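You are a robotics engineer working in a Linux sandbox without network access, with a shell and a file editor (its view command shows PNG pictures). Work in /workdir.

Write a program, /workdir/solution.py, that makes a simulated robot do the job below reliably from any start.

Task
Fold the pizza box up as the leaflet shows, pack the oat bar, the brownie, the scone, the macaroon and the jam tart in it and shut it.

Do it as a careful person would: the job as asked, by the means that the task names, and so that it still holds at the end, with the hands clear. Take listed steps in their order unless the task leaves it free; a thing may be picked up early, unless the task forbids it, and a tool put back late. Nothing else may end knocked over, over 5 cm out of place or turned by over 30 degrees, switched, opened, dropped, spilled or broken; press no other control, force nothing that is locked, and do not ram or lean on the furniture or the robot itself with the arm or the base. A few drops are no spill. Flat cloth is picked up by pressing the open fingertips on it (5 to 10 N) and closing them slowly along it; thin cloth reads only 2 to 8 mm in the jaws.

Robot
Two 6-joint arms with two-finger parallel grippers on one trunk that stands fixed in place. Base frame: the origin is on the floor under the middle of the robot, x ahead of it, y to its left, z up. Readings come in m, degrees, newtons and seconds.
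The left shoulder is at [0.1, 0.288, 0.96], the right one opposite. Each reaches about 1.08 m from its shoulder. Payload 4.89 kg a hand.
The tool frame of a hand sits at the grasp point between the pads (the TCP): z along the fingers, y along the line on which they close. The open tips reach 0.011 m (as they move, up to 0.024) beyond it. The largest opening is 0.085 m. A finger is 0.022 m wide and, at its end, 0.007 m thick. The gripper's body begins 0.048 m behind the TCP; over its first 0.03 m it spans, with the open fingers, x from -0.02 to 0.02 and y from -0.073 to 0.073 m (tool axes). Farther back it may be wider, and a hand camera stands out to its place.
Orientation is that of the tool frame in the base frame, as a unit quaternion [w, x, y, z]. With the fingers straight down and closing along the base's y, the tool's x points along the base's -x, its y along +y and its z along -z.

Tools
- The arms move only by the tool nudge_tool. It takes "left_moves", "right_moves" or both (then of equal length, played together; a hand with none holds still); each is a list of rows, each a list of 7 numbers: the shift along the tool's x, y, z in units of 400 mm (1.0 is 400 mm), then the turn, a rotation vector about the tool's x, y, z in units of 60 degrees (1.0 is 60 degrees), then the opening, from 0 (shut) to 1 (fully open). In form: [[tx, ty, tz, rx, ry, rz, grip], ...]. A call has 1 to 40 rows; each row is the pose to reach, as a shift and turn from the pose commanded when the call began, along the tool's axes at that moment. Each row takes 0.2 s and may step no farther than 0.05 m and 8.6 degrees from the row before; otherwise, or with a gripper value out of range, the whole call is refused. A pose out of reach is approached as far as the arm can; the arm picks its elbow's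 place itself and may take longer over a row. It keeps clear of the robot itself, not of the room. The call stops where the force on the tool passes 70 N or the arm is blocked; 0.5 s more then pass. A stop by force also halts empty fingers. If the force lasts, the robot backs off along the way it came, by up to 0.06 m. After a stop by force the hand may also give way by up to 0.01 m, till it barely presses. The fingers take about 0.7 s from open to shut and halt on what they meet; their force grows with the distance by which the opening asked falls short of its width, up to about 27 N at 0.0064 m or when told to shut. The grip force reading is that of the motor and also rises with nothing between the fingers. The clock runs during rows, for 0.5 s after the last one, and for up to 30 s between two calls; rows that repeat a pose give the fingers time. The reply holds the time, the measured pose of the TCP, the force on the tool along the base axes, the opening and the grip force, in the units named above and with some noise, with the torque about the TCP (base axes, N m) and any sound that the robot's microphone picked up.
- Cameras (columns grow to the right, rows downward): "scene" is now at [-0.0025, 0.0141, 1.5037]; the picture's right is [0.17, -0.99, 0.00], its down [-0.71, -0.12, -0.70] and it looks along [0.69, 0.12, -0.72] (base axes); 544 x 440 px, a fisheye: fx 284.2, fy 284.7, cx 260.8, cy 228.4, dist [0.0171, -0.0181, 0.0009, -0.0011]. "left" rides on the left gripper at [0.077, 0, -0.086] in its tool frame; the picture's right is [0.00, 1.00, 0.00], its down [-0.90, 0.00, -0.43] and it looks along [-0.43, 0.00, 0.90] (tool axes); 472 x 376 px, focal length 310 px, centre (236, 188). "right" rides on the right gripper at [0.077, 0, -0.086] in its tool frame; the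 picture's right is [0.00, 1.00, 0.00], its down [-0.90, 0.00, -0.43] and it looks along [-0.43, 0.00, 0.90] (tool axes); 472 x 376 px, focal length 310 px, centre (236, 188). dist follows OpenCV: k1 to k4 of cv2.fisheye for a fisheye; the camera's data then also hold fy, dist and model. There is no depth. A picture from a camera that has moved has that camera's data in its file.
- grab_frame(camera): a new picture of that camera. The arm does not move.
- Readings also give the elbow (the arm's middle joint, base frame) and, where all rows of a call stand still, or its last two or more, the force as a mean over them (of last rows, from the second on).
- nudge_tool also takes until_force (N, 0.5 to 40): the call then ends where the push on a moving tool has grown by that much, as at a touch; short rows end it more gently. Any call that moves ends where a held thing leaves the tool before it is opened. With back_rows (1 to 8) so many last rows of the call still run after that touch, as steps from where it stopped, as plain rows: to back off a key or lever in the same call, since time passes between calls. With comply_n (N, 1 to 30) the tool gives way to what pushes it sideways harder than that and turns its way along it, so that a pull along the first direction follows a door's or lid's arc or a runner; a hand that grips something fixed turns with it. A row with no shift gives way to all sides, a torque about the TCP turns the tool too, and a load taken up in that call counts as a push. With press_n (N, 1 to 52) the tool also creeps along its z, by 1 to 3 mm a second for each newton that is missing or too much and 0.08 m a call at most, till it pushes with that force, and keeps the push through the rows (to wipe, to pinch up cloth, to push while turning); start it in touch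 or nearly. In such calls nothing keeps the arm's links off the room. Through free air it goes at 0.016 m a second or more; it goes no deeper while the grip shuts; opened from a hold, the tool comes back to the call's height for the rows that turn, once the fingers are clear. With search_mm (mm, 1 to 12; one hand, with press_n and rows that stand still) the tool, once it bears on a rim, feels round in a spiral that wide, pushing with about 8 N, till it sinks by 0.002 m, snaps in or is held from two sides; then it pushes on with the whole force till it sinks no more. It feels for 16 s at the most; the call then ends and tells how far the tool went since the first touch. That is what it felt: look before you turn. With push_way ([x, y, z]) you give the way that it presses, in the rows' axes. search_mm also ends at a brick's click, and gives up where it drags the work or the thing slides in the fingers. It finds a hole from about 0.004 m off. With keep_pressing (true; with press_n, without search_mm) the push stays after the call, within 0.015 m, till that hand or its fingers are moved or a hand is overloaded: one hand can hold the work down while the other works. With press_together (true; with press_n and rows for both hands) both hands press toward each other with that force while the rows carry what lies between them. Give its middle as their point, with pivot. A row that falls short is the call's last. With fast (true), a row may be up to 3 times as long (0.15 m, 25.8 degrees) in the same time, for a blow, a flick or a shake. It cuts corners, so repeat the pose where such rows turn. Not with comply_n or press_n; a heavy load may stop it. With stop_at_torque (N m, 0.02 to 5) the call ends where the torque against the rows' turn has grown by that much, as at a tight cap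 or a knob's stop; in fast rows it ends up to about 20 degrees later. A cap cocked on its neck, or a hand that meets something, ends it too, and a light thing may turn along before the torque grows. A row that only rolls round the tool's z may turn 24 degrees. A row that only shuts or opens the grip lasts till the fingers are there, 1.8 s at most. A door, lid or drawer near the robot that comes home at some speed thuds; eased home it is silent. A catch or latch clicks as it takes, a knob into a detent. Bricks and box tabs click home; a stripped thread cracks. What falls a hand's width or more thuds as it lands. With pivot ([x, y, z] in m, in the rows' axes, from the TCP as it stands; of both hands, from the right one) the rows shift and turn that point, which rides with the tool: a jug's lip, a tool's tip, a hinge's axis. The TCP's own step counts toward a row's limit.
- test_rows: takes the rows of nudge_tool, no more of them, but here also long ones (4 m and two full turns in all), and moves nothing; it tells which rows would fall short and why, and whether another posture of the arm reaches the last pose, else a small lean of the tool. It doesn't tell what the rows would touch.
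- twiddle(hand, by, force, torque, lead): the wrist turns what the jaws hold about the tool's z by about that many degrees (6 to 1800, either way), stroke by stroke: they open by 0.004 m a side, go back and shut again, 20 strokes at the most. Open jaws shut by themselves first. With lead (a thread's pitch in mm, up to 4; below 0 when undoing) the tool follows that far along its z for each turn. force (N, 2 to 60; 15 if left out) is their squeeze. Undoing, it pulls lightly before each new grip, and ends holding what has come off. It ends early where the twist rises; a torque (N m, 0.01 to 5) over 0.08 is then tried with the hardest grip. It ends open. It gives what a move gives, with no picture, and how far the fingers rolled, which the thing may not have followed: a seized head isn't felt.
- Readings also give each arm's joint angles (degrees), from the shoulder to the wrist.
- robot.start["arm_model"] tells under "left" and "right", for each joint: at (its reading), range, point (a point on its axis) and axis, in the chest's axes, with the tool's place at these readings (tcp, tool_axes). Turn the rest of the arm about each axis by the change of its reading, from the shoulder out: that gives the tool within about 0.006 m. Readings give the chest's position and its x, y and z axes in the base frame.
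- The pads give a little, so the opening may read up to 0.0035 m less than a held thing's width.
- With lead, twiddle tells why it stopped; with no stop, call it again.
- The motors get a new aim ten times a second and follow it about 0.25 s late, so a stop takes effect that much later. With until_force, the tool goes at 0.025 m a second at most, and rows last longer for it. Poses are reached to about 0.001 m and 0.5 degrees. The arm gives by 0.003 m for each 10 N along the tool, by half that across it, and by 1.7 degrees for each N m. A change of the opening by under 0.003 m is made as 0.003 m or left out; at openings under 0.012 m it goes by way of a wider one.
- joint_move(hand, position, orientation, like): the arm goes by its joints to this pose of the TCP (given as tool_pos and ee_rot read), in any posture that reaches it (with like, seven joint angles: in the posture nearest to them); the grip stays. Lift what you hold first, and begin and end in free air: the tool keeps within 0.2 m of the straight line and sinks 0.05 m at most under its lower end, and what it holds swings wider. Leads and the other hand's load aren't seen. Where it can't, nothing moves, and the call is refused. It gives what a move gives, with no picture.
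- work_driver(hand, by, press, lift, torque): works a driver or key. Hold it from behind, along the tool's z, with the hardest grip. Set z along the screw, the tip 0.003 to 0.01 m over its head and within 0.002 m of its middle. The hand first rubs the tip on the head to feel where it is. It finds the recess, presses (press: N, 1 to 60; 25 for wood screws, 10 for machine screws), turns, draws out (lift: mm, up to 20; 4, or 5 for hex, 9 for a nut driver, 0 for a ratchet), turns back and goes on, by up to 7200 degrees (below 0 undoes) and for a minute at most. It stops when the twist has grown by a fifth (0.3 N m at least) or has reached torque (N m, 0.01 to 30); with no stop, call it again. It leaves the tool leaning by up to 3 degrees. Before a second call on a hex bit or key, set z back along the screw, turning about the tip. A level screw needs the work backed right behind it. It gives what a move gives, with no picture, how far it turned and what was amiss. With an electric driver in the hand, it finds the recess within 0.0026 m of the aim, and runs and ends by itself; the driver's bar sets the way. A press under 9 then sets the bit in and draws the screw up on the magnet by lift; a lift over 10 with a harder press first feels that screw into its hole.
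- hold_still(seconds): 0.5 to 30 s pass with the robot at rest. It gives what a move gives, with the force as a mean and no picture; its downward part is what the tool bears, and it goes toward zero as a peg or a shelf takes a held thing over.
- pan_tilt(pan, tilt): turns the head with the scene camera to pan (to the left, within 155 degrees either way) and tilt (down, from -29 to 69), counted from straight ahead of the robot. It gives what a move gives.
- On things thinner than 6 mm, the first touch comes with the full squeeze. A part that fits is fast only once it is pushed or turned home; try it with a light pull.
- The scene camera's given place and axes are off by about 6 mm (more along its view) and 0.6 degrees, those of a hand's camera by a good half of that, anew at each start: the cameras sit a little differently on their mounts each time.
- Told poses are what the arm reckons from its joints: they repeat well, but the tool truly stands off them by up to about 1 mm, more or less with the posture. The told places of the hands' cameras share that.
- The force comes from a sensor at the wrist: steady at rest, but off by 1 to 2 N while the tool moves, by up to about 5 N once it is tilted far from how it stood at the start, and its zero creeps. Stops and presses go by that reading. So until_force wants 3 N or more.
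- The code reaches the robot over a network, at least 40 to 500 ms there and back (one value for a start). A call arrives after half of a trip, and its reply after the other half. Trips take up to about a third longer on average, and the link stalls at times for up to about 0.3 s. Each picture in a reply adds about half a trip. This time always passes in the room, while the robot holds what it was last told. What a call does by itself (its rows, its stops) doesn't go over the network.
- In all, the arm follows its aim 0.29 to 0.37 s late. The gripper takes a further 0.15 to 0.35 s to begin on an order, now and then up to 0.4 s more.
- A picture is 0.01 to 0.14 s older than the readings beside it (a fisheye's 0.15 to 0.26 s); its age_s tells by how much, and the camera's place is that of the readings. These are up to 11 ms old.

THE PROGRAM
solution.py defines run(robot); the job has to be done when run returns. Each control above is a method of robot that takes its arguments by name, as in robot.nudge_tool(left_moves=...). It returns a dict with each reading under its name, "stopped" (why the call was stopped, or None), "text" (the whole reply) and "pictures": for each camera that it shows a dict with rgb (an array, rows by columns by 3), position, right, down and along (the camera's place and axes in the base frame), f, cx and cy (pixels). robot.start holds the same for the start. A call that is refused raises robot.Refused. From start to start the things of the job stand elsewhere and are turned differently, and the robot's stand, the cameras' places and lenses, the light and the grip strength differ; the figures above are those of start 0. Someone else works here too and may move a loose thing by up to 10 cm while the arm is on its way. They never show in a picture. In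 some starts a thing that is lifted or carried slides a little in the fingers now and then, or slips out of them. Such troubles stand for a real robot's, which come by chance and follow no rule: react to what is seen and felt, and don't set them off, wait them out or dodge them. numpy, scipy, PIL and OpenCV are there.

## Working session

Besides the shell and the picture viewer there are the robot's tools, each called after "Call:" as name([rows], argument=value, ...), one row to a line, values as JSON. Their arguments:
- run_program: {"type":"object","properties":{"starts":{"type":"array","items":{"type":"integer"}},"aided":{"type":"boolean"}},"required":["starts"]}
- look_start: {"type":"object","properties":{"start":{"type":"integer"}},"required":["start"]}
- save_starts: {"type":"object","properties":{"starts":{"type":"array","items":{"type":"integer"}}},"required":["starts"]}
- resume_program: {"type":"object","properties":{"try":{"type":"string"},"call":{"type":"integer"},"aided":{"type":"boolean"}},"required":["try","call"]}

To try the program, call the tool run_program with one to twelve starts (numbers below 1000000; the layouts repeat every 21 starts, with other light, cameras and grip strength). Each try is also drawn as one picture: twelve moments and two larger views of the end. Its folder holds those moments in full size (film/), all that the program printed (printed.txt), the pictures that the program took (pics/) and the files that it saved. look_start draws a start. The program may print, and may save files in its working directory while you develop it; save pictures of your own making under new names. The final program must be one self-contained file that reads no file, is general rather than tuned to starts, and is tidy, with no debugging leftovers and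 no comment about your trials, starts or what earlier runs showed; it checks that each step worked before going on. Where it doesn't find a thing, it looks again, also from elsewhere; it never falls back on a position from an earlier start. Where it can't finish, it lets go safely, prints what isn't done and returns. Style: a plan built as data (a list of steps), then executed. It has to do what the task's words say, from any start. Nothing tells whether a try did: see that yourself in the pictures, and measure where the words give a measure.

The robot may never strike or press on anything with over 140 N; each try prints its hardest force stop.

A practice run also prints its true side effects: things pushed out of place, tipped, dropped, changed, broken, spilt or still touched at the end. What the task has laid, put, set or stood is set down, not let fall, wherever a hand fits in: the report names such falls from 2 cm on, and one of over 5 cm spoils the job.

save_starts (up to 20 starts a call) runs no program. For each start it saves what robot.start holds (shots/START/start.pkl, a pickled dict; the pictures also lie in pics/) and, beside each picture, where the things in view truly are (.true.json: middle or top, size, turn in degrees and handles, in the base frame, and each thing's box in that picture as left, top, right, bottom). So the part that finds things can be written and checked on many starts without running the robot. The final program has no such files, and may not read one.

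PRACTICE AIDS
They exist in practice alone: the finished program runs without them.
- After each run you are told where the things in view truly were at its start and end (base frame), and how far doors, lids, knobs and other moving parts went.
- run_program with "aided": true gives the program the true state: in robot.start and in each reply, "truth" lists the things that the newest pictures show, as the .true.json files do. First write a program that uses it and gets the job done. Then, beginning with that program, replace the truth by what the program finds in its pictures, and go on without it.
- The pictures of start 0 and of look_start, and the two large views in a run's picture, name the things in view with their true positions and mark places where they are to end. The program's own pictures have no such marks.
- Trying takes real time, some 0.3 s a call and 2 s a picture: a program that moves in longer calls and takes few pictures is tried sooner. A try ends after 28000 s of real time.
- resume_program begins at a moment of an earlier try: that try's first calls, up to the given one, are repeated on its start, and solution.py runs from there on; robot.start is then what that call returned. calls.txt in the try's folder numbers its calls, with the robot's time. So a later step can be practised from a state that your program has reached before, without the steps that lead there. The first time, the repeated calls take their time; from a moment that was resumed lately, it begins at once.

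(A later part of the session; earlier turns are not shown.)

```bash
cd /workdir && cat src/g_plan.py && cat tools/m2.py && cat tools/all.sh && cat src/dev.py
```

```text
# ---------------------------------------------------------------- the plan

class Step(NamedTuple):
    says: str
    action: object
    arguments: tuple = ()


AT_EDGE = 0.058     # from the table's edge to the base's middle while the lid has to overhang
BASE = [(0, 0), (0, 0.025), (0, -0.025), (0.02, 0.045), (0.02, -0.045), (-0.02, 0.045), (-0.02, -0.045)]
BASE_BACK = [(0, -0.02), (0, -0.04), (0.025, -0.035), (-0.02, -0.035), (0, 0)]
BASE_FRONT = [(0, 0.02), (0, 0.04), (0.025, 0.035), (-0.02, 0.035), (0, 0)]
LID = [(0, -0.23), (0.02, -0.23), (0, -0.19), (-0.02, -0.2), (0, -0.27)]

PLAN = [
    Step("find the blank", survey),
    Step("fold the near side up", fold_up, ("near side", (-0.05, 0, 0.05, -0.07), [(0.02, 0.02), (0.04, 0), *BASE], 81, 75)),
    Step("draw the blank to the table's edge", slide, ("near side", AT_EDGE, 0.245, 0.04, 0.39)),
    Step("fold the far side up", fold_up, ("far side", (0.05, 0, -0.05), [(-0.018, -0.02), (-0.018, 0.02), *BASE], 81, 75)),
    Step("fold the far front ear in", fold_ear, ("far front ear", BASE_BACK, 147)),
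    Step("fold the near front ear in", fold_ear, ("near front ear", BASE_BACK, 147)),
    Step("fold the near back ear in", fold_ear, ("near back ear", BASE_FRONT, 153)),
    Step("fold the far back ear in", fold_ear, ("far back ear", BASE_FRONT, 153)),
    Step("stand the front wall up", raise_front, (BASE_BACK,)),
    Step("roll the front wall over its ears and lock it", roll_wall, (BASE_BACK,)),
    Step("bring the lid within reach of both hands", slide, ("front wall", AT_EDGE, 0.13, 0.13)),
    Step("fold the back wall up", raise_lid, (BASE_FRONT, 1)),
    Step("lay the lid on the table", lay_lid, (BASE_FRONT,)),
    Step("fold the near wing up", fold_up, ("near wing", (0.012, 0.05, -0.025, -0.05), LID, 90.5, 86.5)),
    Step("fold the far wing up", fold_up, ("far wing", (-0.012, -0.05, 0.025, 0.05), LID, 90.5, 86.5)),
    Step("fold the flap up", fold_up, ("flap", (0, 0.025), LID, 71, 64)),
    Step("raise the lid", raise_lid, (BASE_FRONT, 9)),
    Step("push the box fully onto the table", slide, ("front wall", 0.11, 0.14, 0.13)),
    *(Step(f"pack the {name}", pack, (name,)) for name in PASTRIES),
    Step("see that all five are in the box", count_pastries),
    Step("shut the lid", shut_lid),
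    Step("take the hands away", clear_hands),
]
ATTEMPTS = 5


def withdraw(cell):
    """Take both hands out of whatever they are at, the holding one last."""
    for hand in sorted(HANDS, key=lambda hand: hand == cell.holder) if cell.table else ():
        try:
            if hand == cell.holder:
                cell.let_go()
            cell.rig.back_out(hand, cell.top + CLEAR)
        except Failed as trouble:
            print(f"while backing out, {trouble}")


def carry_out(cell, step):
    for attempt in range(ATTEMPTS):
        cell.doubt = 0.003 * attempt
        try:
            if attempt and step.action is not survey:
                find_again(cell)
            if step.action not in (slide, clear_hands) and adrift(cell, 0.03):
                slide(cell, *cell.berth[0])
            step.action(cell, *step.arguments)
            return True
        except (Failed, cell.rig.robot.Refused) as trouble:
            print(f"{step.says}: {trouble}")
            if isinstance(trouble, Blocked):
                cell.widen()
            withdraw(cell)
    return False


def run(robot):
    cell = Cell(robot)
    for done, step in enumerate(PLAN):
        if not carry_out(cell, step):
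            print("Not done:", "; ".join(rest.says for rest in PLAN[done:]))
            return
    print("The box is folded, packed and shut.")
"""Kinematic dry run of the whole plan: real scene picture for the room, perfect looks."""
import sys; sys.path.insert(0,'/workdir/tools')
from mock import *
from cam import truth
import io,contextlib
def go(i,verbose):
    S=load(); X,Y,Z=np.eye(3); r=Mock(i); T=truth(i); S.TRUTH.update(T)
    arms0=np.vstack([S.balls(h,S.Rig(r).aim[h]) for h in S.HANDS]); scene=S.View('scene',r.start['pictures']['scene'],arms0,np.zeros(8))
    b=T['pizza box']; true=S.Carton([*b['centre'][:2],0.74],(b['yaw'])%360-180)
    S.head_view=lambda cell,p:scene; S.search_carton=lambda *a:(0.2,true)
    S.fit_carton=lambda c,*a,**k:(c,[]); S.Cell.view=lambda s,c:scene; S.likeness=lambda *a:None; S.note=lambda *a:None
    ft=S.find_table
    def table(v,c):
        t=ft(v,c); L=max(t.length,1.18) if i%21 in(3,16,17,19,14) else t.length
        if i%21==3: return S.Table(t.corner+t.R[:,1]*(t.length+0.1-1.18),t.inward,1.18,t.depth)
        return t._replace(length=L)
    S.find_table=table; S.feel_table=(lambda f:lambda c:(f(c),0.74)[1])(S.feel_table)
    counts=[]
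    def fit(s,view,watch):
        h=s.last; v=s.foresee(h,s.rig.aim[h]); a,b=s.telling(s.carton,v,S.contour(s.carton,v)); counts.append((int(a.sum()),int(b.sum()))); return True
    S.Cell.fit=fit; S.Cell.glance=lambda s,h:None
    tr=S.Cell.travel
    def travel(s,h,g): s.last=h; tr(s,h,g)
    S.Cell.travel=travel
    P={n:S.Pastry(np.array([*T[n]['centre'][:2],0.75]),T[n]['yaw']) for n in S.PASTRIES}
    def spot(cell,h): cell.pastries=dict(P); return P
    S.spot_pastries=spot; S.fit_pastry=lambda v,k,a,f:(1,[p for p in P.values() if np.allclose(p.foot,f)][0]); S.Rig.grip_force=lambda s,h:2; S.probe=lambda *a:None; mp=S.move_pastry
    def move_pastry(cell,n,sl):
        s=mp(cell,n,sl); k=S.PASTRIES[n]; P[n]=S.Pastry(s,cell.carton.yaw+k.heading); d=np.linalg.norm(s-cell.carton.at(*k.slot,0.003))
        if d>0.001: print(i,n,'slot off',d)
        return s
    S.move_pastry=move_pastry
    nudge=r.nudge_tool
    def nud(until_force=None,**k):
        rows=k.get('left_moves') or k.get('right_moves'); h='left' if 'left_moves' in k else 'right'
        fn=[f.function for f in __import__('inspect').stack(0)[1:5]]
        touch=until_force and ('lift_edge' in fn or 'feel_table' in fn) and 'together' not in fn and 'hold' not in fn
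        z0=r.P[h][0].copy(); out=nudge(until_force=until_force if touch else None,**k)
        if not k.get('press_n'):
            f=np.array([0,0,0.])
            if fn[0]=='move' and fn[1] in ('along_arc','push_over','raise_front','raise_lid') and not touch and (fn[1]!='raise_lid' or len(rows)>15): f=np.array([0,0,9.])
            r.f[h]=list(f); out=r.read(out['stopped'])
        elif k['press_n']>=50: out['text']='heard: click, click'
        elif k['press_n']==22: r.P[h][0]=r.P[h][0]-0.005*Z; out=r.read()
        if 'roll_wall' in fn: out[h+'_gripper_width']=0.0092
        out[h+'_finger_force']=3
        return out
    r.nudge_tool=nud
    info=[]; team=S.Cell.team
    def team2(s,*a):
        o,hold,body=team(s,*a); sw=np.vstack(S.sweep(o.hand,o.poses)); info.append(f"{o.hand[0]}{o.choice}{'H' if hold else 'k'}{S.ball_gap(sw,body)*1000:.0f}"); return o,hold,body
    S.Cell.team=team2; alone=S.Cell.alone
    def alone2(s,st,ch,blocks=(),without=()):
        o=alone(s,st,ch,blocks,without); g=min(s.room_gap(b,blocks,without) for b in S.sweep(o.hand,o.poses)); info.append(f"{o.hand[0]}{o.choice[-6:]}g{g*1000:.0f}"); return o
    S.Cell.alone=alone2
    cell=S.Cell(r); t0=time.time()
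    import os; J=os.environ.get('JIT'); rng=np.random.default_rng(int(J or 0)*100+i)
    if J:
        fb=S.find_board; db=np.r_[rng.uniform(-0.012,0.012,2),0]; S.find_board=lambda *a:(lambda b:b._replace(centre=b.centre+db))(fb(*a))
    import os,pickle
    FROM=os.environ.get('FROM'); f=f'/tmp/m2_{i}.pkl'; snaps=pickle.load(open(f,'rb')) if FROM else {}
    for st in S.PLAN:
        if FROM:
            if not st.says.startswith(FROM): continue
            FROM=None; d,PP,P0=snaps[st.says]; S.restore(cell,d); r.P=PP; cell.rig.reading=r.read(); P.update({k:S.Pastry(*v) for k,v in P0.items()})
            if os.environ.get('DIAG'): exec(open(os.environ['DIAG']).read(),{**vars(S),'cell':cell,'S':S,'P':P,'st':st,'i':i}); return
        import copy; snaps[st.says]=(S.snapshot(cell),copy.deepcopy(r.P),{k:tuple(v) for k,v in P.items()}); pickle.dump(snaps,open(f,'wb'))
        t1=time.time(); info.clear(); n=len(counts)
        try: st.action(cell,*st.arguments)
        except S.Failed as e: print(i,'FAILED',st.says,e,info); return
        if J and st.action is S.slide: cell.carton=cell.carton.placed(cell.carton.centre+np.r_[rng.uniform(-0.005,0.005,2),0],cell.carton.yaw+rng.uniform(-1.5,1.5))
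        if verbose: print(f"T{r.t:.0f} cpu{time.time()-t1:.1f}",st.says,*info,counts[n:])
    print(i,'ok sim',round(r.t),'calls',r.n,'cpu',round(time.time()-t0),'looks',len(counts),'weakest',sorted(counts,key=min)[:3])
for a in sys.argv[1:]: go(int(a.rstrip('v')),a.endswith('v'))
#!/bin/sh
cd /workdir; python3 tools/m2.py 0 1 2 3 4 5 6 7 8 9 10 > /tmp/m2a.txt 2>&1 & python3 tools/m2.py 11 12 13 14 15 16 17 18 19 20 > /tmp/m2b.txt 2>&1; wait; cat /tmp/m2a.txt /tmp/m2b.txt | cut -c1-200


# ---- development aids
NAMES={n:'pizza box '+n.replace('near wing','right lid wing').replace('far wing','left lid wing').replace('near','right').replace('far','left').replace('flap','lid flap') for n in PANELS if n!='base'}
SHORT={n:''.join(w[0] for w in n.split()) for n in NAMES}; SHORT.update({'far wing':'fwg','near wing':'nwg','flap':'flap','lid':'lid'})
SEEN={}; LOG=[]; TRUTH={}
def note(*a): say('   #',*[np.round(x,4) if isinstance(x,(np.ndarray,float)) else x for x in a])
def say(*a): TRACE.append(' '.join(map(str,a)))
def truth_of(cell,r):
    T={t['name']:t for t in r.get('truth',[])}; TRUTH.update(T)
    ch={SHORT[n]:round(T[k]['now']) for n,k in NAMES.items() if k in T and abs(T[k]['now']-SEEN.get(n,0))>(0.6 if STEP[0].startswith('shut') else 1.5)}
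    SEEN.update({n:T[k]['now'] for n,k in NAMES.items() if k in T and SHORT[n] in ch})
    if ch: say('     true',ch)
    return T
def true_pose(T):
    M={'pizza box':('centre',0,0),'pizza box right side':('pivot',-0.0915,0),'pizza box left side':('pivot',0.0915,0),'pizza box front wall':('pivot',0,0.0965),'pizza box back wall':('pivot',0,-0.0965)}
    A=np.array([v[1:] for k,v in M.items() if k in T]); B=np.array([T[k][v[0]][:2] for k,v in M.items() if k in T])
    if len(A)<2: return None
    a,b=A-A.mean(0),B-B.mean(0); psi=math.degrees(math.atan2((a[:,0]*b[:,1]-a[:,1]*b[:,0]).sum(),(a*b).sum()))
    return B.mean(0)-turn(Z,psi)[:2,:2]@A.mean(0),psi
VAR=[0]
def variant(k): return (VAR[0]>>k)&1
def probe(cell,cam=None):
    if cam: cell.view(cam)
def probe_pastries(cell,found):
    T=getattr(cell,'T',{})
    say('     spot',len(LOG)-1,{n:(((p.foot-[*T[n]['centre'][:2],T[n]['foot_top_z'][0]])*1000).round().tolist() if n in T else '?') for n,p in found.items()},'missed',[n for n in PASTRIES if n in T and n not in found])
def _view(self,camera):
    self.rig.wait(0.6); r=self.rig.robot.grab_frame(camera=camera); self.T=truth_of(self,r)
    v=View(camera,r['pictures'][camera],np.vstack([self.body(h) for h in HANDS]),self.mounts[camera])
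    self.whites[camera].append(v.palest()); v.white=np.median(self.whites[camera],0)
    LOG.append(dict(camera=camera,picture=r['pictures'][camera],arms=v.arms,mount=self.mounts[camera].copy(),truth=self.T,step=STEP[0],t=self.rig.reading.get('t'),
                    carton=self.carton and (self.carton.centre,self.carton.yaw,dict(self.carton.angles)),table=self.table and tuple(self.table),fixtures={k:tuple(b) for k,b in self.fixtures.items()},
                    pastries={k:tuple(b) for k,b in self.pastries.items()},packed=dict(self.packed),aim={h:tuple(p) for h,p in self.rig.aim.items()}))
    return v
Cell.view=_view
def error(cell):
    tp=true_pose(getattr(cell,'T',{}))
    return '' if tp is None else 'err %s %.1f'%(((cell.carton.centre[:2]-tp[0])*1000).round(1),cell.carton.yaw-tp[1])
_fit=Cell.fit
def fit_logged(self,view,watch):
    c=self.carton; ok=_fit(self,view,watch); LOG[-1]['watch']=watch
    say('     look',len(LOG)-1,view.name,'ok' if ok else 'BAD','moved',((self.carton.centre-c.centre)*1000).round(1)[:2],error(self),{SHORT[n]:round(self.carton.angles[n]) for o in watch for n in o} or '')
    return ok
Cell.fit=fit_logged
STEP=['']; SNAPS={}; TRACE=[]; COUNT=[0]; RESUME=None; ONLY=None
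class Proxy:
    def __init__(s,robot): s._r=robot; s.start=dict(robot.start); s.Refused=robot.Refused
    def __getattr__(s,name):
        def call(**k):
            import inspect
            r=getattr(s._r,name)(**k); COUNT[0]+=1
            h=[h for h in HANDS if h+'_moves' in k]; f=lambda v,n=4:np.round(np.array(v,float),n).tolist()
            who='<'.join(x.function for x in inspect.stack(0)[1:6] if x.function not in('move','shift','carry_out','run'))
            line=f"{COUNT[0]} {r.get('t','')} {name if not h else h[0]} {who}"
            if h and name!='test_rows':
                h=h[0]; o={a:b for a,b in k.items() if 'moves' not in a and a!='push_way'}
                line+=f" n{len(k[h+'_moves'])} {o or ''} p{f(r[h+'_tool_pos'])} F{f(r[h+'_force'],1)} w{r[h+'_gripper_width']} g{r[h+'_finger_force']} oF{f(r[OTHER[h]+'_force'],0)} {r['stopped'] or ''} {[l for l in r['text'].splitlines() if l.startswith('heard') or 'short' in l or 'reach' in l] or ''}"
            TRACE.append(line); return r
        return call
def snapshot(cell):
    d={k:v for k,v in cell.__dict__.items() if k not in('rig','T','carton','table','fixtures','pastries')}
    d.update(carton=cell.carton and (cell.carton.centre,cell.carton.yaw,dict(cell.carton.angles)),table=cell.table and tuple(cell.table),fixtures={k:tuple(b) for k,b in cell.fixtures.items()},pastries={k:tuple(b) for k,b in cell.pastries.items()},aim={h:tuple(p) for h,p in cell.rig.aim.items()},offset=cell.rig.offset,call=COUNT[0])
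    import copy; return copy.deepcopy(d)
def restore(cell,d):
    d=dict(d); COUNT[0]=d.pop('call'); aim=d.pop('aim',None); d.pop('step',None)
    cell.rig.offset=d.pop('offset',cell.rig.offset); d['mounts']={k:np.r_[v,0,0][:8] for k,v in d['mounts'].items()}
    if aim: cell.rig.aim={h:Pose(*p) for h,p in aim.items()}
    d.update(carton=Carton(*d['carton']),table=Table(*d['table']),fixtures={k:Block(*b) for k,b in d['fixtures'].items()},pastries={k:Pastry(*b) for k,b in d['pastries'].items()})
    cell.__dict__.update(d)
_carry_out=carry_out
def carry_out(cell,step):
    global RESUME
    if RESUME:
        if step.says!=RESUME['step']: return True
        restore(cell,RESUME); RESUME=None
    if STEP[0] and STEP[0]==ONLY: SNAPS[step.says]=snapshot(cell); raise SystemExit
    SNAPS[step.says]=snapshot(cell); TRACE.append('== '+step.says)
    STEP[0]=step.says; ok=_carry_out(cell,step)
    if step.action is survey and ok:
        say('    #',error(cell),'top %.4f'%cell.top,'table',cell.table.corner[:2].round(3),round(cell.table.length,3),round(cell.table.depth,3),{h[0]:(o[:2]*1000).round(1).tolist() for h,o in cell.rig.offset.items()})
    return ok
_run=run
_print=print
def print(*a): say('!!',*a); _print(*a)
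def run(robot):
    import pickle
    robot=Proxy(robot); VAR[0]=int(np.asarray(robot.start['pictures']['left']['rgb'],np.int64).sum()%4) if not RESUME else 3; say('variant',VAR[0])
    for k,s in enumerate(PLAN):
        if s.says=='fold the flap up' and variant(0): PLAN[k]=s._replace(arguments=(*s.arguments[:3],79,73))
    if RESUME: robot.start['pictures']={h:dict(rgb=np.zeros((376,472,3),np.uint8),**RESUME['lens'][h]) for h in HANDS}
    lens={h:{k:v for k,v in robot.start['pictures'][h].items() if k!='rgb'} for h in HANDS}
    try: _run(robot)
    except SystemExit: pass
    finally:
        with open('log.pkl','wb') as f: pickle.dump(LOG,f)
        with open('snaps.pkl','wb') as f: pickle.dump({k:{**v,'lens':lens} for k,v in SNAPS.items()},f)
        with open('trace.txt','w') as f: f.write('\n'.join(TRACE)+'\n')
```

```bash
cd /workdir && cat src/a_core.py src/b_model.py
```

```text
import contextlib
import functools
import itertools
import math
from typing import NamedTuple

import cv2
import numpy as np
from scipy.ndimage import uniform_filter1d
from scipy.spatial.transform import Rotation

X, Y, Z = np.eye(3)
HANDS = ("left", "right")
OTHER = {"left": "right", "right": "left"}
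TABLE_HEIGHT = 0.74     # of a usual table; the first guess for looking and feeling
TABLE_LENGTH = 1.18     # of a usual table; how far it is taken to go on where an arm hides its end


class Failed(Exception):
    """A step did not do what it should."""


class Blocked(Failed):
    """An arm met something, or would have."""


class NoWay(Failed):
    """No route was found that keeps clear of everything."""


class OutOfReach(Failed):
    """No way was found to do a stroke."""


class Slipped(Failed):
    """What was carried has left the fingers."""


# ---------------------------------------------------------------- geometry

def unit(v):
    v = np.asarray(v, float)
    return v / math.sqrt(v @ v)


def cross(a, b):
    return np.array([a[1] * b[2] - a[2] * b[1], a[2] * b[0] - a[0] * b[2], a[0] * b[1] - a[1] * b[0]])


def level(v):
    return unit([v[0], v[1], 0.0])


def turn(axis, degrees):
    return cv2.Rodrigues(unit(axis) * math.radians(degrees))[0]


def swing(u, w, degrees):
    """The pair u, w turned so that u goes toward w."""
    c, s = math.cos(math.radians(degrees)), math.sin(math.radians(degrees))
    return u * c + w * s, w * c - u * s


def axes(z, x):
    """Tool axes with the fingers along z and the camera as near to the side x as can be."""
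    z = unit(z)
    x = unit(x - z * (x @ z))
    return np.stack([x, cross(z, x), z], 1)


def leaning(toward, degrees):
    """Direction of the fingers when the wrist leans from the upright toward a side."""
    return -swing(Z, toward, degrees)[0]


def degrees_between(A, B):
    return math.degrees(Rotation.from_matrix(A.T @ B).magnitude())


class Pose(NamedTuple):
    p: np.ndarray
    R: np.ndarray
    grip: float = 0.0

    def shifted(self, by):
        return Pose(self.p + by, self.R, self.grip)

    def opened(self, grip):
        return Pose(self.p, self.R, grip)


class Block(NamedTuple):
    centre: np.ndarray
    R: np.ndarray
    half: np.ndarray
    rounding: float = 0.0


# ---------------------------------------------------------------- the arms' shape

SHOULDER = {"left": np.array([0.06, 0.42, 0.96]), "right": np.array([0.06, -0.42, 0.96])}
MIRROR = {"left": -1.0, "right": 1.0}
UPPER_ARM, FOREARM, STROKE = 0.425, 0.392, 0.085
ROLL_LIMIT = 168
FINGER_BALLS = 8


def tip_depth(grip):
    return 0.024 - 0.013 * grip ** 2.6


def tip_corners(R, grip=0.0):
    """Corners of the fingertips, seen from the TCP."""
    inner = STROKE / 2 * grip
    ys = (-inner - 0.007, -inner, inner, inner + 0.007)
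    return np.array([[x, y, tip_depth(grip)] for x in (-0.011, 0.011) for y in ys]) @ R.T


def tip_reach(R, way, grip=0.0):
    return float((tip_corners(R, grip) @ way).max())


def arm_joints(hand, p, z):
    """Places of the arm's joints and the wrist's axis for a tool at p along z; None if out of reach."""
    s = MIRROR[hand]
    flange = p - 0.242 * z
    out = flange - SHOULDER[hand]
    spread = math.hypot(out[0], out[1])
    if spread < 0.22:
        return None
    ahead, side = swing(X, Y, math.degrees(math.atan2(out[1], out[0]) - s * math.asin(0.134 / spread)))
    axis = cross(z, side)
    if axis @ axis < 0.1:
        return None
    axis = unit(axis)
    wrist = flange - 0.1 * axis
    forearm_end = wrist - s * 0.127 * side
    far, high = (forearm_end - SHOULDER[hand]) @ ahead, forearm_end[2] - SHOULDER[hand][2]
    bend = (far * far + high * high - UPPER_ARM ** 2 - FOREARM ** 2) / (2 * UPPER_ARM * FOREARM)
    if not -0.925 < bend < 0.965:
        return None
    pitch = math.atan2(far, high) - math.atan2(FOREARM * math.sqrt(1 - bend * bend), UPPER_ARM + FOREARM * bend)
    shoulder = SHOULDER[hand] + s * 0.138 * side
    elbow = shoulder + UPPER_ARM * (math.sin(pitch) * ahead + math.cos(pitch) * Z)
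    return np.array([shoulder, elbow, elbow - s * 0.131 * side, forearm_end, wrist, flange]), axis


def roll_of(hand, pose):
    """Angle of the last joint; None if the pose is out of reach."""
    arm = arm_joints(hand, pose.p, pose.R[:, 2])
    if arm is None:
        return None
    x, z = pose.R[:, 0], pose.R[:, 2]
    return math.degrees(math.atan2(x @ cross(arm[1], z), -x @ arm[1]))


def rolled_pose(hand, p, z, roll, grip):
    arm = arm_joints(hand, p, z)
    return arm and Pose(p, axes(z, swing(-arm[1], cross(arm[1], z), roll)[0]), grip)


def hand_balls(grip):
    """Balls (x, y, z, radius) that cover the gripper, in tool axes; the fingers' ends come first."""
    w, t = STROKE / 2 * grip, tip_depth(grip)
    fingers, links = [], []
    for s in (-1, 1):
        knuckle = np.array([0, s * (w + 0.017), t - 0.051])
        crank = np.array([0, s * (0.055 + 0.007 * grip), -0.064 - 0.024 * grip])
        fingers += [(x, s * (w + 0.0035), t - 0.004, 0.005) for x in (-0.007, 0.007)]
        fingers += [(0, s * (w + 0.005), t - 0.016, 0.011), (0, s * (w + 0.008), t - 0.033, 0.012)]
        links += [(*knuckle, 0.018), (*((knuckle + crank) / 2 + s * 0.004 * Y), 0.016), (*crank, 0.014),
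                  (0, s * 0.022, -0.083, 0.026)]
    body = [(0, 0, -0.068, 0.028), (0.077, 0, -0.086, 0.021), (0.052, 0, -0.1, 0.013), (-0.042, 0, -0.088, 0.025)]
    body += [(0, 0, z, 0.041) for z in (-0.115, -0.15, -0.185, -0.22)]
    return np.array(fingers + links + body)


def link_balls():
    """Each ball of the arm as a mix of its joints' places, and the balls' radii."""
    mix, radii, joint = [], [], np.eye(6)
    for k, (count, radius) in enumerate(((7, 0.06), (2, 0.062), (9, 0.045), (4, 0.045), (3, 0.045))):
        mix += [joint[k] * (1 - t) + joint[k + 1] * t for t in np.linspace(0, 1, count)]
        radii += [radius] * count
    caps = [1.2 * joint[4] - 0.2 * joint[5], 1.12 * joint[3] - 0.12 * joint[4]]
    return np.array(mix + caps), np.array(radii + [0.043, 0.045])


LINK_MIX, LINK_RADII = link_balls()


def balls(hand, pose):
    """Balls that cover the gripper and the arm; None if the pose is out of reach."""
    arm = arm_joints(hand, pose.p, pose.R[:, 2])
    if arm is None:
        return None
    gripper = hand_balls(pose.grip)
    gripper[:, :3] = pose.p + gripper[:, :3] @ pose.R.T
    return np.vstack([gripper, np.c_[LINK_MIX @ arm[0], LINK_RADII]])


def ball_gap(A, B):
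    square = (A[:, :3] ** 2).sum(1)[:, None] + (B[:, :3] ** 2).sum(1) - 2 * A[:, :3] @ B[:, :3].T
    a, b = (radii + 0.004 * (radii > 0.042) for radii in (A[:, 3], B[:, 3]))
    return float((np.sqrt(np.maximum(square, 0)) - a[:, None] - b).min())


def block_gap(A, blocks):
    if not blocks:
        return 1.0
    centre, R, half, rounding = (np.array(part) for part in zip(*blocks))
    out = np.abs((A[None, :, :3] - centre[:, None]) @ R) - half[:, None]
    distance = np.linalg.norm(np.maximum(out, 0), axis=2) + np.minimum(out.max(2), 0)
    return float((distance - rounding[:, None] - A[:, 3]).min())


# ---------------------------------------------------------------- driving the robot

class Rig:
    """Turns poses in the base frame into the robot's relative rows and keeps the last readings."""

    def __init__(self, robot):
        self.robot = robot
        self.reading = robot.start
        self.offset = {hand: np.zeros(3) for hand in HANDS}
        self.aim = {hand: self.measured(hand, min(1.0, self.width(hand) / STROKE)) for hand in HANDS}
        self.trail = {hand: [] for hand in HANDS}
        self.clicks = 0

    def measured(self, hand, grip=0.0):
        w, x, y, z = self.reading[hand + "_ee_rot"]
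        return Pose(self.place(hand), Rotation.from_quat([x, y, z, w]).as_matrix(), grip)

    def place(self, hand):
        return np.array(self.reading[hand + "_tool_pos"], float) + self.offset[hand]

    def correct(self, hand, offset):
        """Note by how much a tool stands off the place that its arm tells."""
        self.aim[hand] = self.aim[hand].shifted(offset - self.offset[hand])
        self.offset[hand] = offset

    def force(self, hand):
        return np.array(self.reading[hand + "_force"], float)

    def width(self, hand):
        return self.reading[hand + "_gripper_width"]

    def tip_height(self, hand):
        now = self.measured(hand)
        return now.p[2] - tip_reach(now.R, -Z, self.aim[hand].grip)

    def settle(self, hand):
        """In free air: take over the measured pose if stops or presses have shifted the commanded one."""
        aim = self.aim[hand]
        now = self.measured(hand, aim.grip)
        if np.linalg.norm(now.p - aim.p) > 0.0012 or degrees_between(now.R, aim.R) > 0.7:
            self.aim[hand] = now

    def take(self, reply):
        self.reading = reply
        self.clicks += sum(line.count("click") for line in reply["text"].splitlines() if line.startswith("heard"))

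    def rows(self, hand, poses):
        origin = self.aim[hand]
        return [[*(origin.R.T @ (p - origin.p) / 0.4).tolist(),
                 *(Rotation.from_matrix(origin.R.T @ R).as_rotvec(degrees=True) / 60).tolist(), float(grip)]
                for p, R, grip in poses]

    def move_both(self, ways):
        """Take both hands, in step, through poses that lie close together."""
        self.take(self.robot.nudge_tool(**{hand + "_moves": self.rows(hand, poses) for hand, poses in ways.items()}))
        for hand, poses in ways.items():
            self.aim[hand] = self.measured(hand, poses[-1].grip) if self.reading["stopped"] else poses[-1]
            self.trail[hand] += poses
        if self.reading["stopped"]:
            raise Failed(f"the hands were stopped: {self.reading['stopped']}")

    def move(self, hand, poses, step=0.04, dwell=0, check=None, **options):
        """Go through the poses in straight lines. Returns whether a touch that was asked for ended it.
        With check, the grip stays as it is, and check is called whenever the load seems to have left it."""
        rows, last = [], self.aim[hand]
        for pose in poses:
            twist = Rotation.from_matrix(last.R.T @ pose.R).as_rotvec()
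            count = max(1, math.ceil(np.linalg.norm(pose.p - last.p) / step - 1e-6),
                        math.ceil(math.degrees(np.linalg.norm(twist)) / 8.2))
            grip = self.aim[hand].grip if check else pose.grip
            rows += [Pose(last.p + (pose.p - last.p) * t, last.R @ cv2.Rodrigues(twist * t)[0], grip)
                     for t in np.arange(1, count + 1) / count]
            last = pose
        rows += rows[-1:] * dwell
        for first in range(0, len(rows), 40):
            part = rows[first:first + 40]
            self.take(self.robot.nudge_tool(**{hand + "_moves": self.rows(hand, part)}, **options))
            why = self.reading["stopped"] or ("out of reach" in self.reading["text"] and "out of reach")
            if not why:
                self.aim[hand] = part[-1]
                self.trail[hand] += part
                continue
            reached = min(range(len(part)), key=lambda k: np.linalg.norm(part[k].p - self.place(hand)))
            self.aim[hand] = now = self.measured(hand, part[reached].grip)
            self.trail[hand] += part[:reached]
            if "left the tool" in why:
                if check:
                    check()
                return self.move(hand, rows[first + reached:], step, check=check, **options)
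            if "limit" in why:
                self.aim[OTHER[hand]] = self.measured(OTHER[hand], self.aim[OTHER[hand]].grip)
            if "blocked" in why or "reach" in why:
                raise Blocked(f"the {hand} hand was stopped: {why}")
            if "until_force" in options and "limit" not in why:
                self.aim[hand] = Pose(now.p, part[-1].R, now.grip)
                return True
            raise Failed(f"the {hand} hand was stopped: {why}")
        return False

    def shift(self, hand, by, **options):
        return self.move(hand, [self.aim[hand].shifted(by)], **options)

    def grip(self, hand, opening, **options):
        self.move(hand, [self.aim[hand].opened(opening)], **options)

    def grip_force(self, hand):
        forces = []
        for _ in range(3):
            self.wait(0.5)
            forces.append(self.reading[hand + "_finger_force"])
        say("grip force", forces)
        return np.median(forces)

    def press(self, hand, newtons, rows=8, **options):
        push_way = (self.aim[hand].R.T @ -Z).tolist()
        self.move(hand, [self.aim[hand]] * rows, press_n=newtons, push_way=push_way, **options)

    def wait(self, seconds):
        self.take(self.robot.hold_still(seconds=seconds))

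    def picture(self, camera):
        """A picture taken once arm and head have come to rest."""
        self.wait(0.6)
        return self.robot.grab_frame(camera=camera)["pictures"][camera]

    def back_out(self, hand, height):
        """Go back along the way the hand came until it is at this height."""
        if self.aim[hand].p[2] < height:
            way = list(itertools.takewhile(lambda pose: pose.p[2] < height, reversed(self.trail[hand])))
            self.move(hand, way[:120], step=0.02)
            self.shift(hand, max(height - self.aim[hand].p[2], 0) * Z, step=0.02)

# ---------------------------------------------------------------- the carton

CARD = 0.003


class Panel(NamedTuple):
    parent: str
    crease: tuple      # middle of the crease on the flat blank
    outward: tuple
    outline: tuple     # corners as (along the crease, away from it)

    @property
    def length(self):
        return max(out for _, out in self.outline)


def both_ends(*half):
    return tuple(half) + tuple((-along, out) for along, out in reversed(half))


def carton_panels():
    """The blank: x leads away from the robot, y toward the front wall. Along a crease is outward turned left."""
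    panels = {
        "base": Panel("", (0, -0.0965), (0, 1), both_ends((0.0915, 0), (0.0915, 0.193))),
        "front wall": Panel("base", (0, 0.0965), (0, 1), both_ends((0.0925, 0), (0.0925, 0.05))),
        "wall top": Panel("front wall", (0, 0.1465), (0, 1), both_ends((0.088, 0), (0.088, 0.007))),
        "inner wall": Panel("wall top", (0, 0.1535), (0, 1), both_ends((0.088, 0), (0.085, 0.047))),
        "back wall": Panel("", (0, -0.0965), (0, -1), both_ends((0.0925, 0), (0.0925, 0.05))),
        "lid": Panel("back wall", (0, -0.1465), (0, -1), both_ends((0.087, 0), (0.087, 0.183))),
        "flap": Panel("lid", (0, -0.3295), (0, -1), both_ends((0.081, 0), (0.069, 0.041))),
    }
    wing = ((-0.084, 0), (-0.0685, 0.0413), (0.038, 0.0413), (0.066, 0.027), (0.079, 0.014), (0.085, 0))
    for name, s in (("near", -1), ("far", 1)):
        side = f"{name} side"
        panels[side] = Panel("base", (s * 0.0915, 0), (s, 0), both_ends((0.093, 0), (0.093, 0.05)))
        panels[f"{name} wing"] = Panel("lid", (s * 0.087, -0.238), (s, 0), tuple((s * a, b) for a, b in wing))
        for end, e, length in (("front", 1, 0.059), ("back", -1, 0.058)):
            ear = ((-0.0225, 0), (-0.0225, length), (0.0125, length), (0.0225, length - 0.019), (0.0225, 0))
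            panels[f"{name} {end} ear"] = Panel(side, (s * 0.117, e * 0.093), (0, e),
                                                tuple((-s * e * a, b) for a, b in ear))
    return panels


PANELS = carton_panels()


class Carton:
    """Where the carton lies and how far each crease is folded."""

    def __init__(self, centre, yaw, angles=None):
        self.centre, self.yaw = np.array(centre, float), yaw
        self.angles = {**dict.fromkeys(PANELS, 0.0), **(angles or {})}
        self.x, self.y = swing(X, Y, yaw)
        self.frames = {}

    def at(self, x, y, z=0.0):
        return self.centre + x * self.x + y * self.y + z * Z

    def contains(self, point):
        return max(abs((point - self.centre) @ self.x), abs((point - self.centre) @ self.y)) < 0.092

    def folded(self, angles):
        return Carton(self.centre, self.yaw, {**self.angles, **angles})

    def placed(self, centre, yaw):
        return Carton(centre, yaw, self.angles)

    def frame(self, name):
        """Rotation and shift that take points of the flat blank to where this panel has them."""
        if not name:
            return np.stack([self.x, self.y, Z], 1), self.at(0, 0, CARD / 2)
        if name not in self.frames:
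            panel = PANELS[name]
            R, t = self.frame(panel.parent)
            fold = turn(cross((*panel.outward, 0), Z), self.angles[name])
            pivot = np.array([*panel.crease, 0])
            self.frames[name] = R @ fold, t + R @ (pivot - fold @ pivot)
        return self.frames[name]

    def crease(self, name, along=0.0):
        """A point on a crease, the way its panel points while unfolded, and the way it folds."""
        panel = PANELS[name]
        R, t = self.frame(panel.parent)
        out, inner = R @ (*panel.outward, 0), R[:, 2]
        return t + R @ (*panel.crease, 0) + along * cross(inner, out), out, inner

    def plate(self, name):
        """The middle of a panel's crease and its axes: along the crease, away from it, to its inner face."""
        point, out, inner = self.crease(name)
        away, face = swing(out, inner, self.angles[name])
        return point, cross(inner, out), away, face

    def corners(self, name):
        point, along, away, _ = self.plate(name)
        return point + np.array(PANELS[name].outline) @ [along, away]

    def blocks(self, without=()):
        """The panels that stand off the table."""
        found = []
        for name, panel in PANELS.items():
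            point, along, away, face = self.plate(name)
            middle = point + away * panel.length / 2
            if name not in without and middle[2] > self.centre[2] + CARD:
                half = (max(abs(a) for a, _ in panel.outline), panel.length / 2, CARD / 2)
                found.append(Block(middle, np.stack([along, away, face], 1), np.array(half)))
        return found


def either(name, *angles):
    return [{name: angle} for angle in angles]


def with_children(name):
    return [name] + [n for child, panel in PANELS.items() if panel.parent == name for n in with_children(child)]
```

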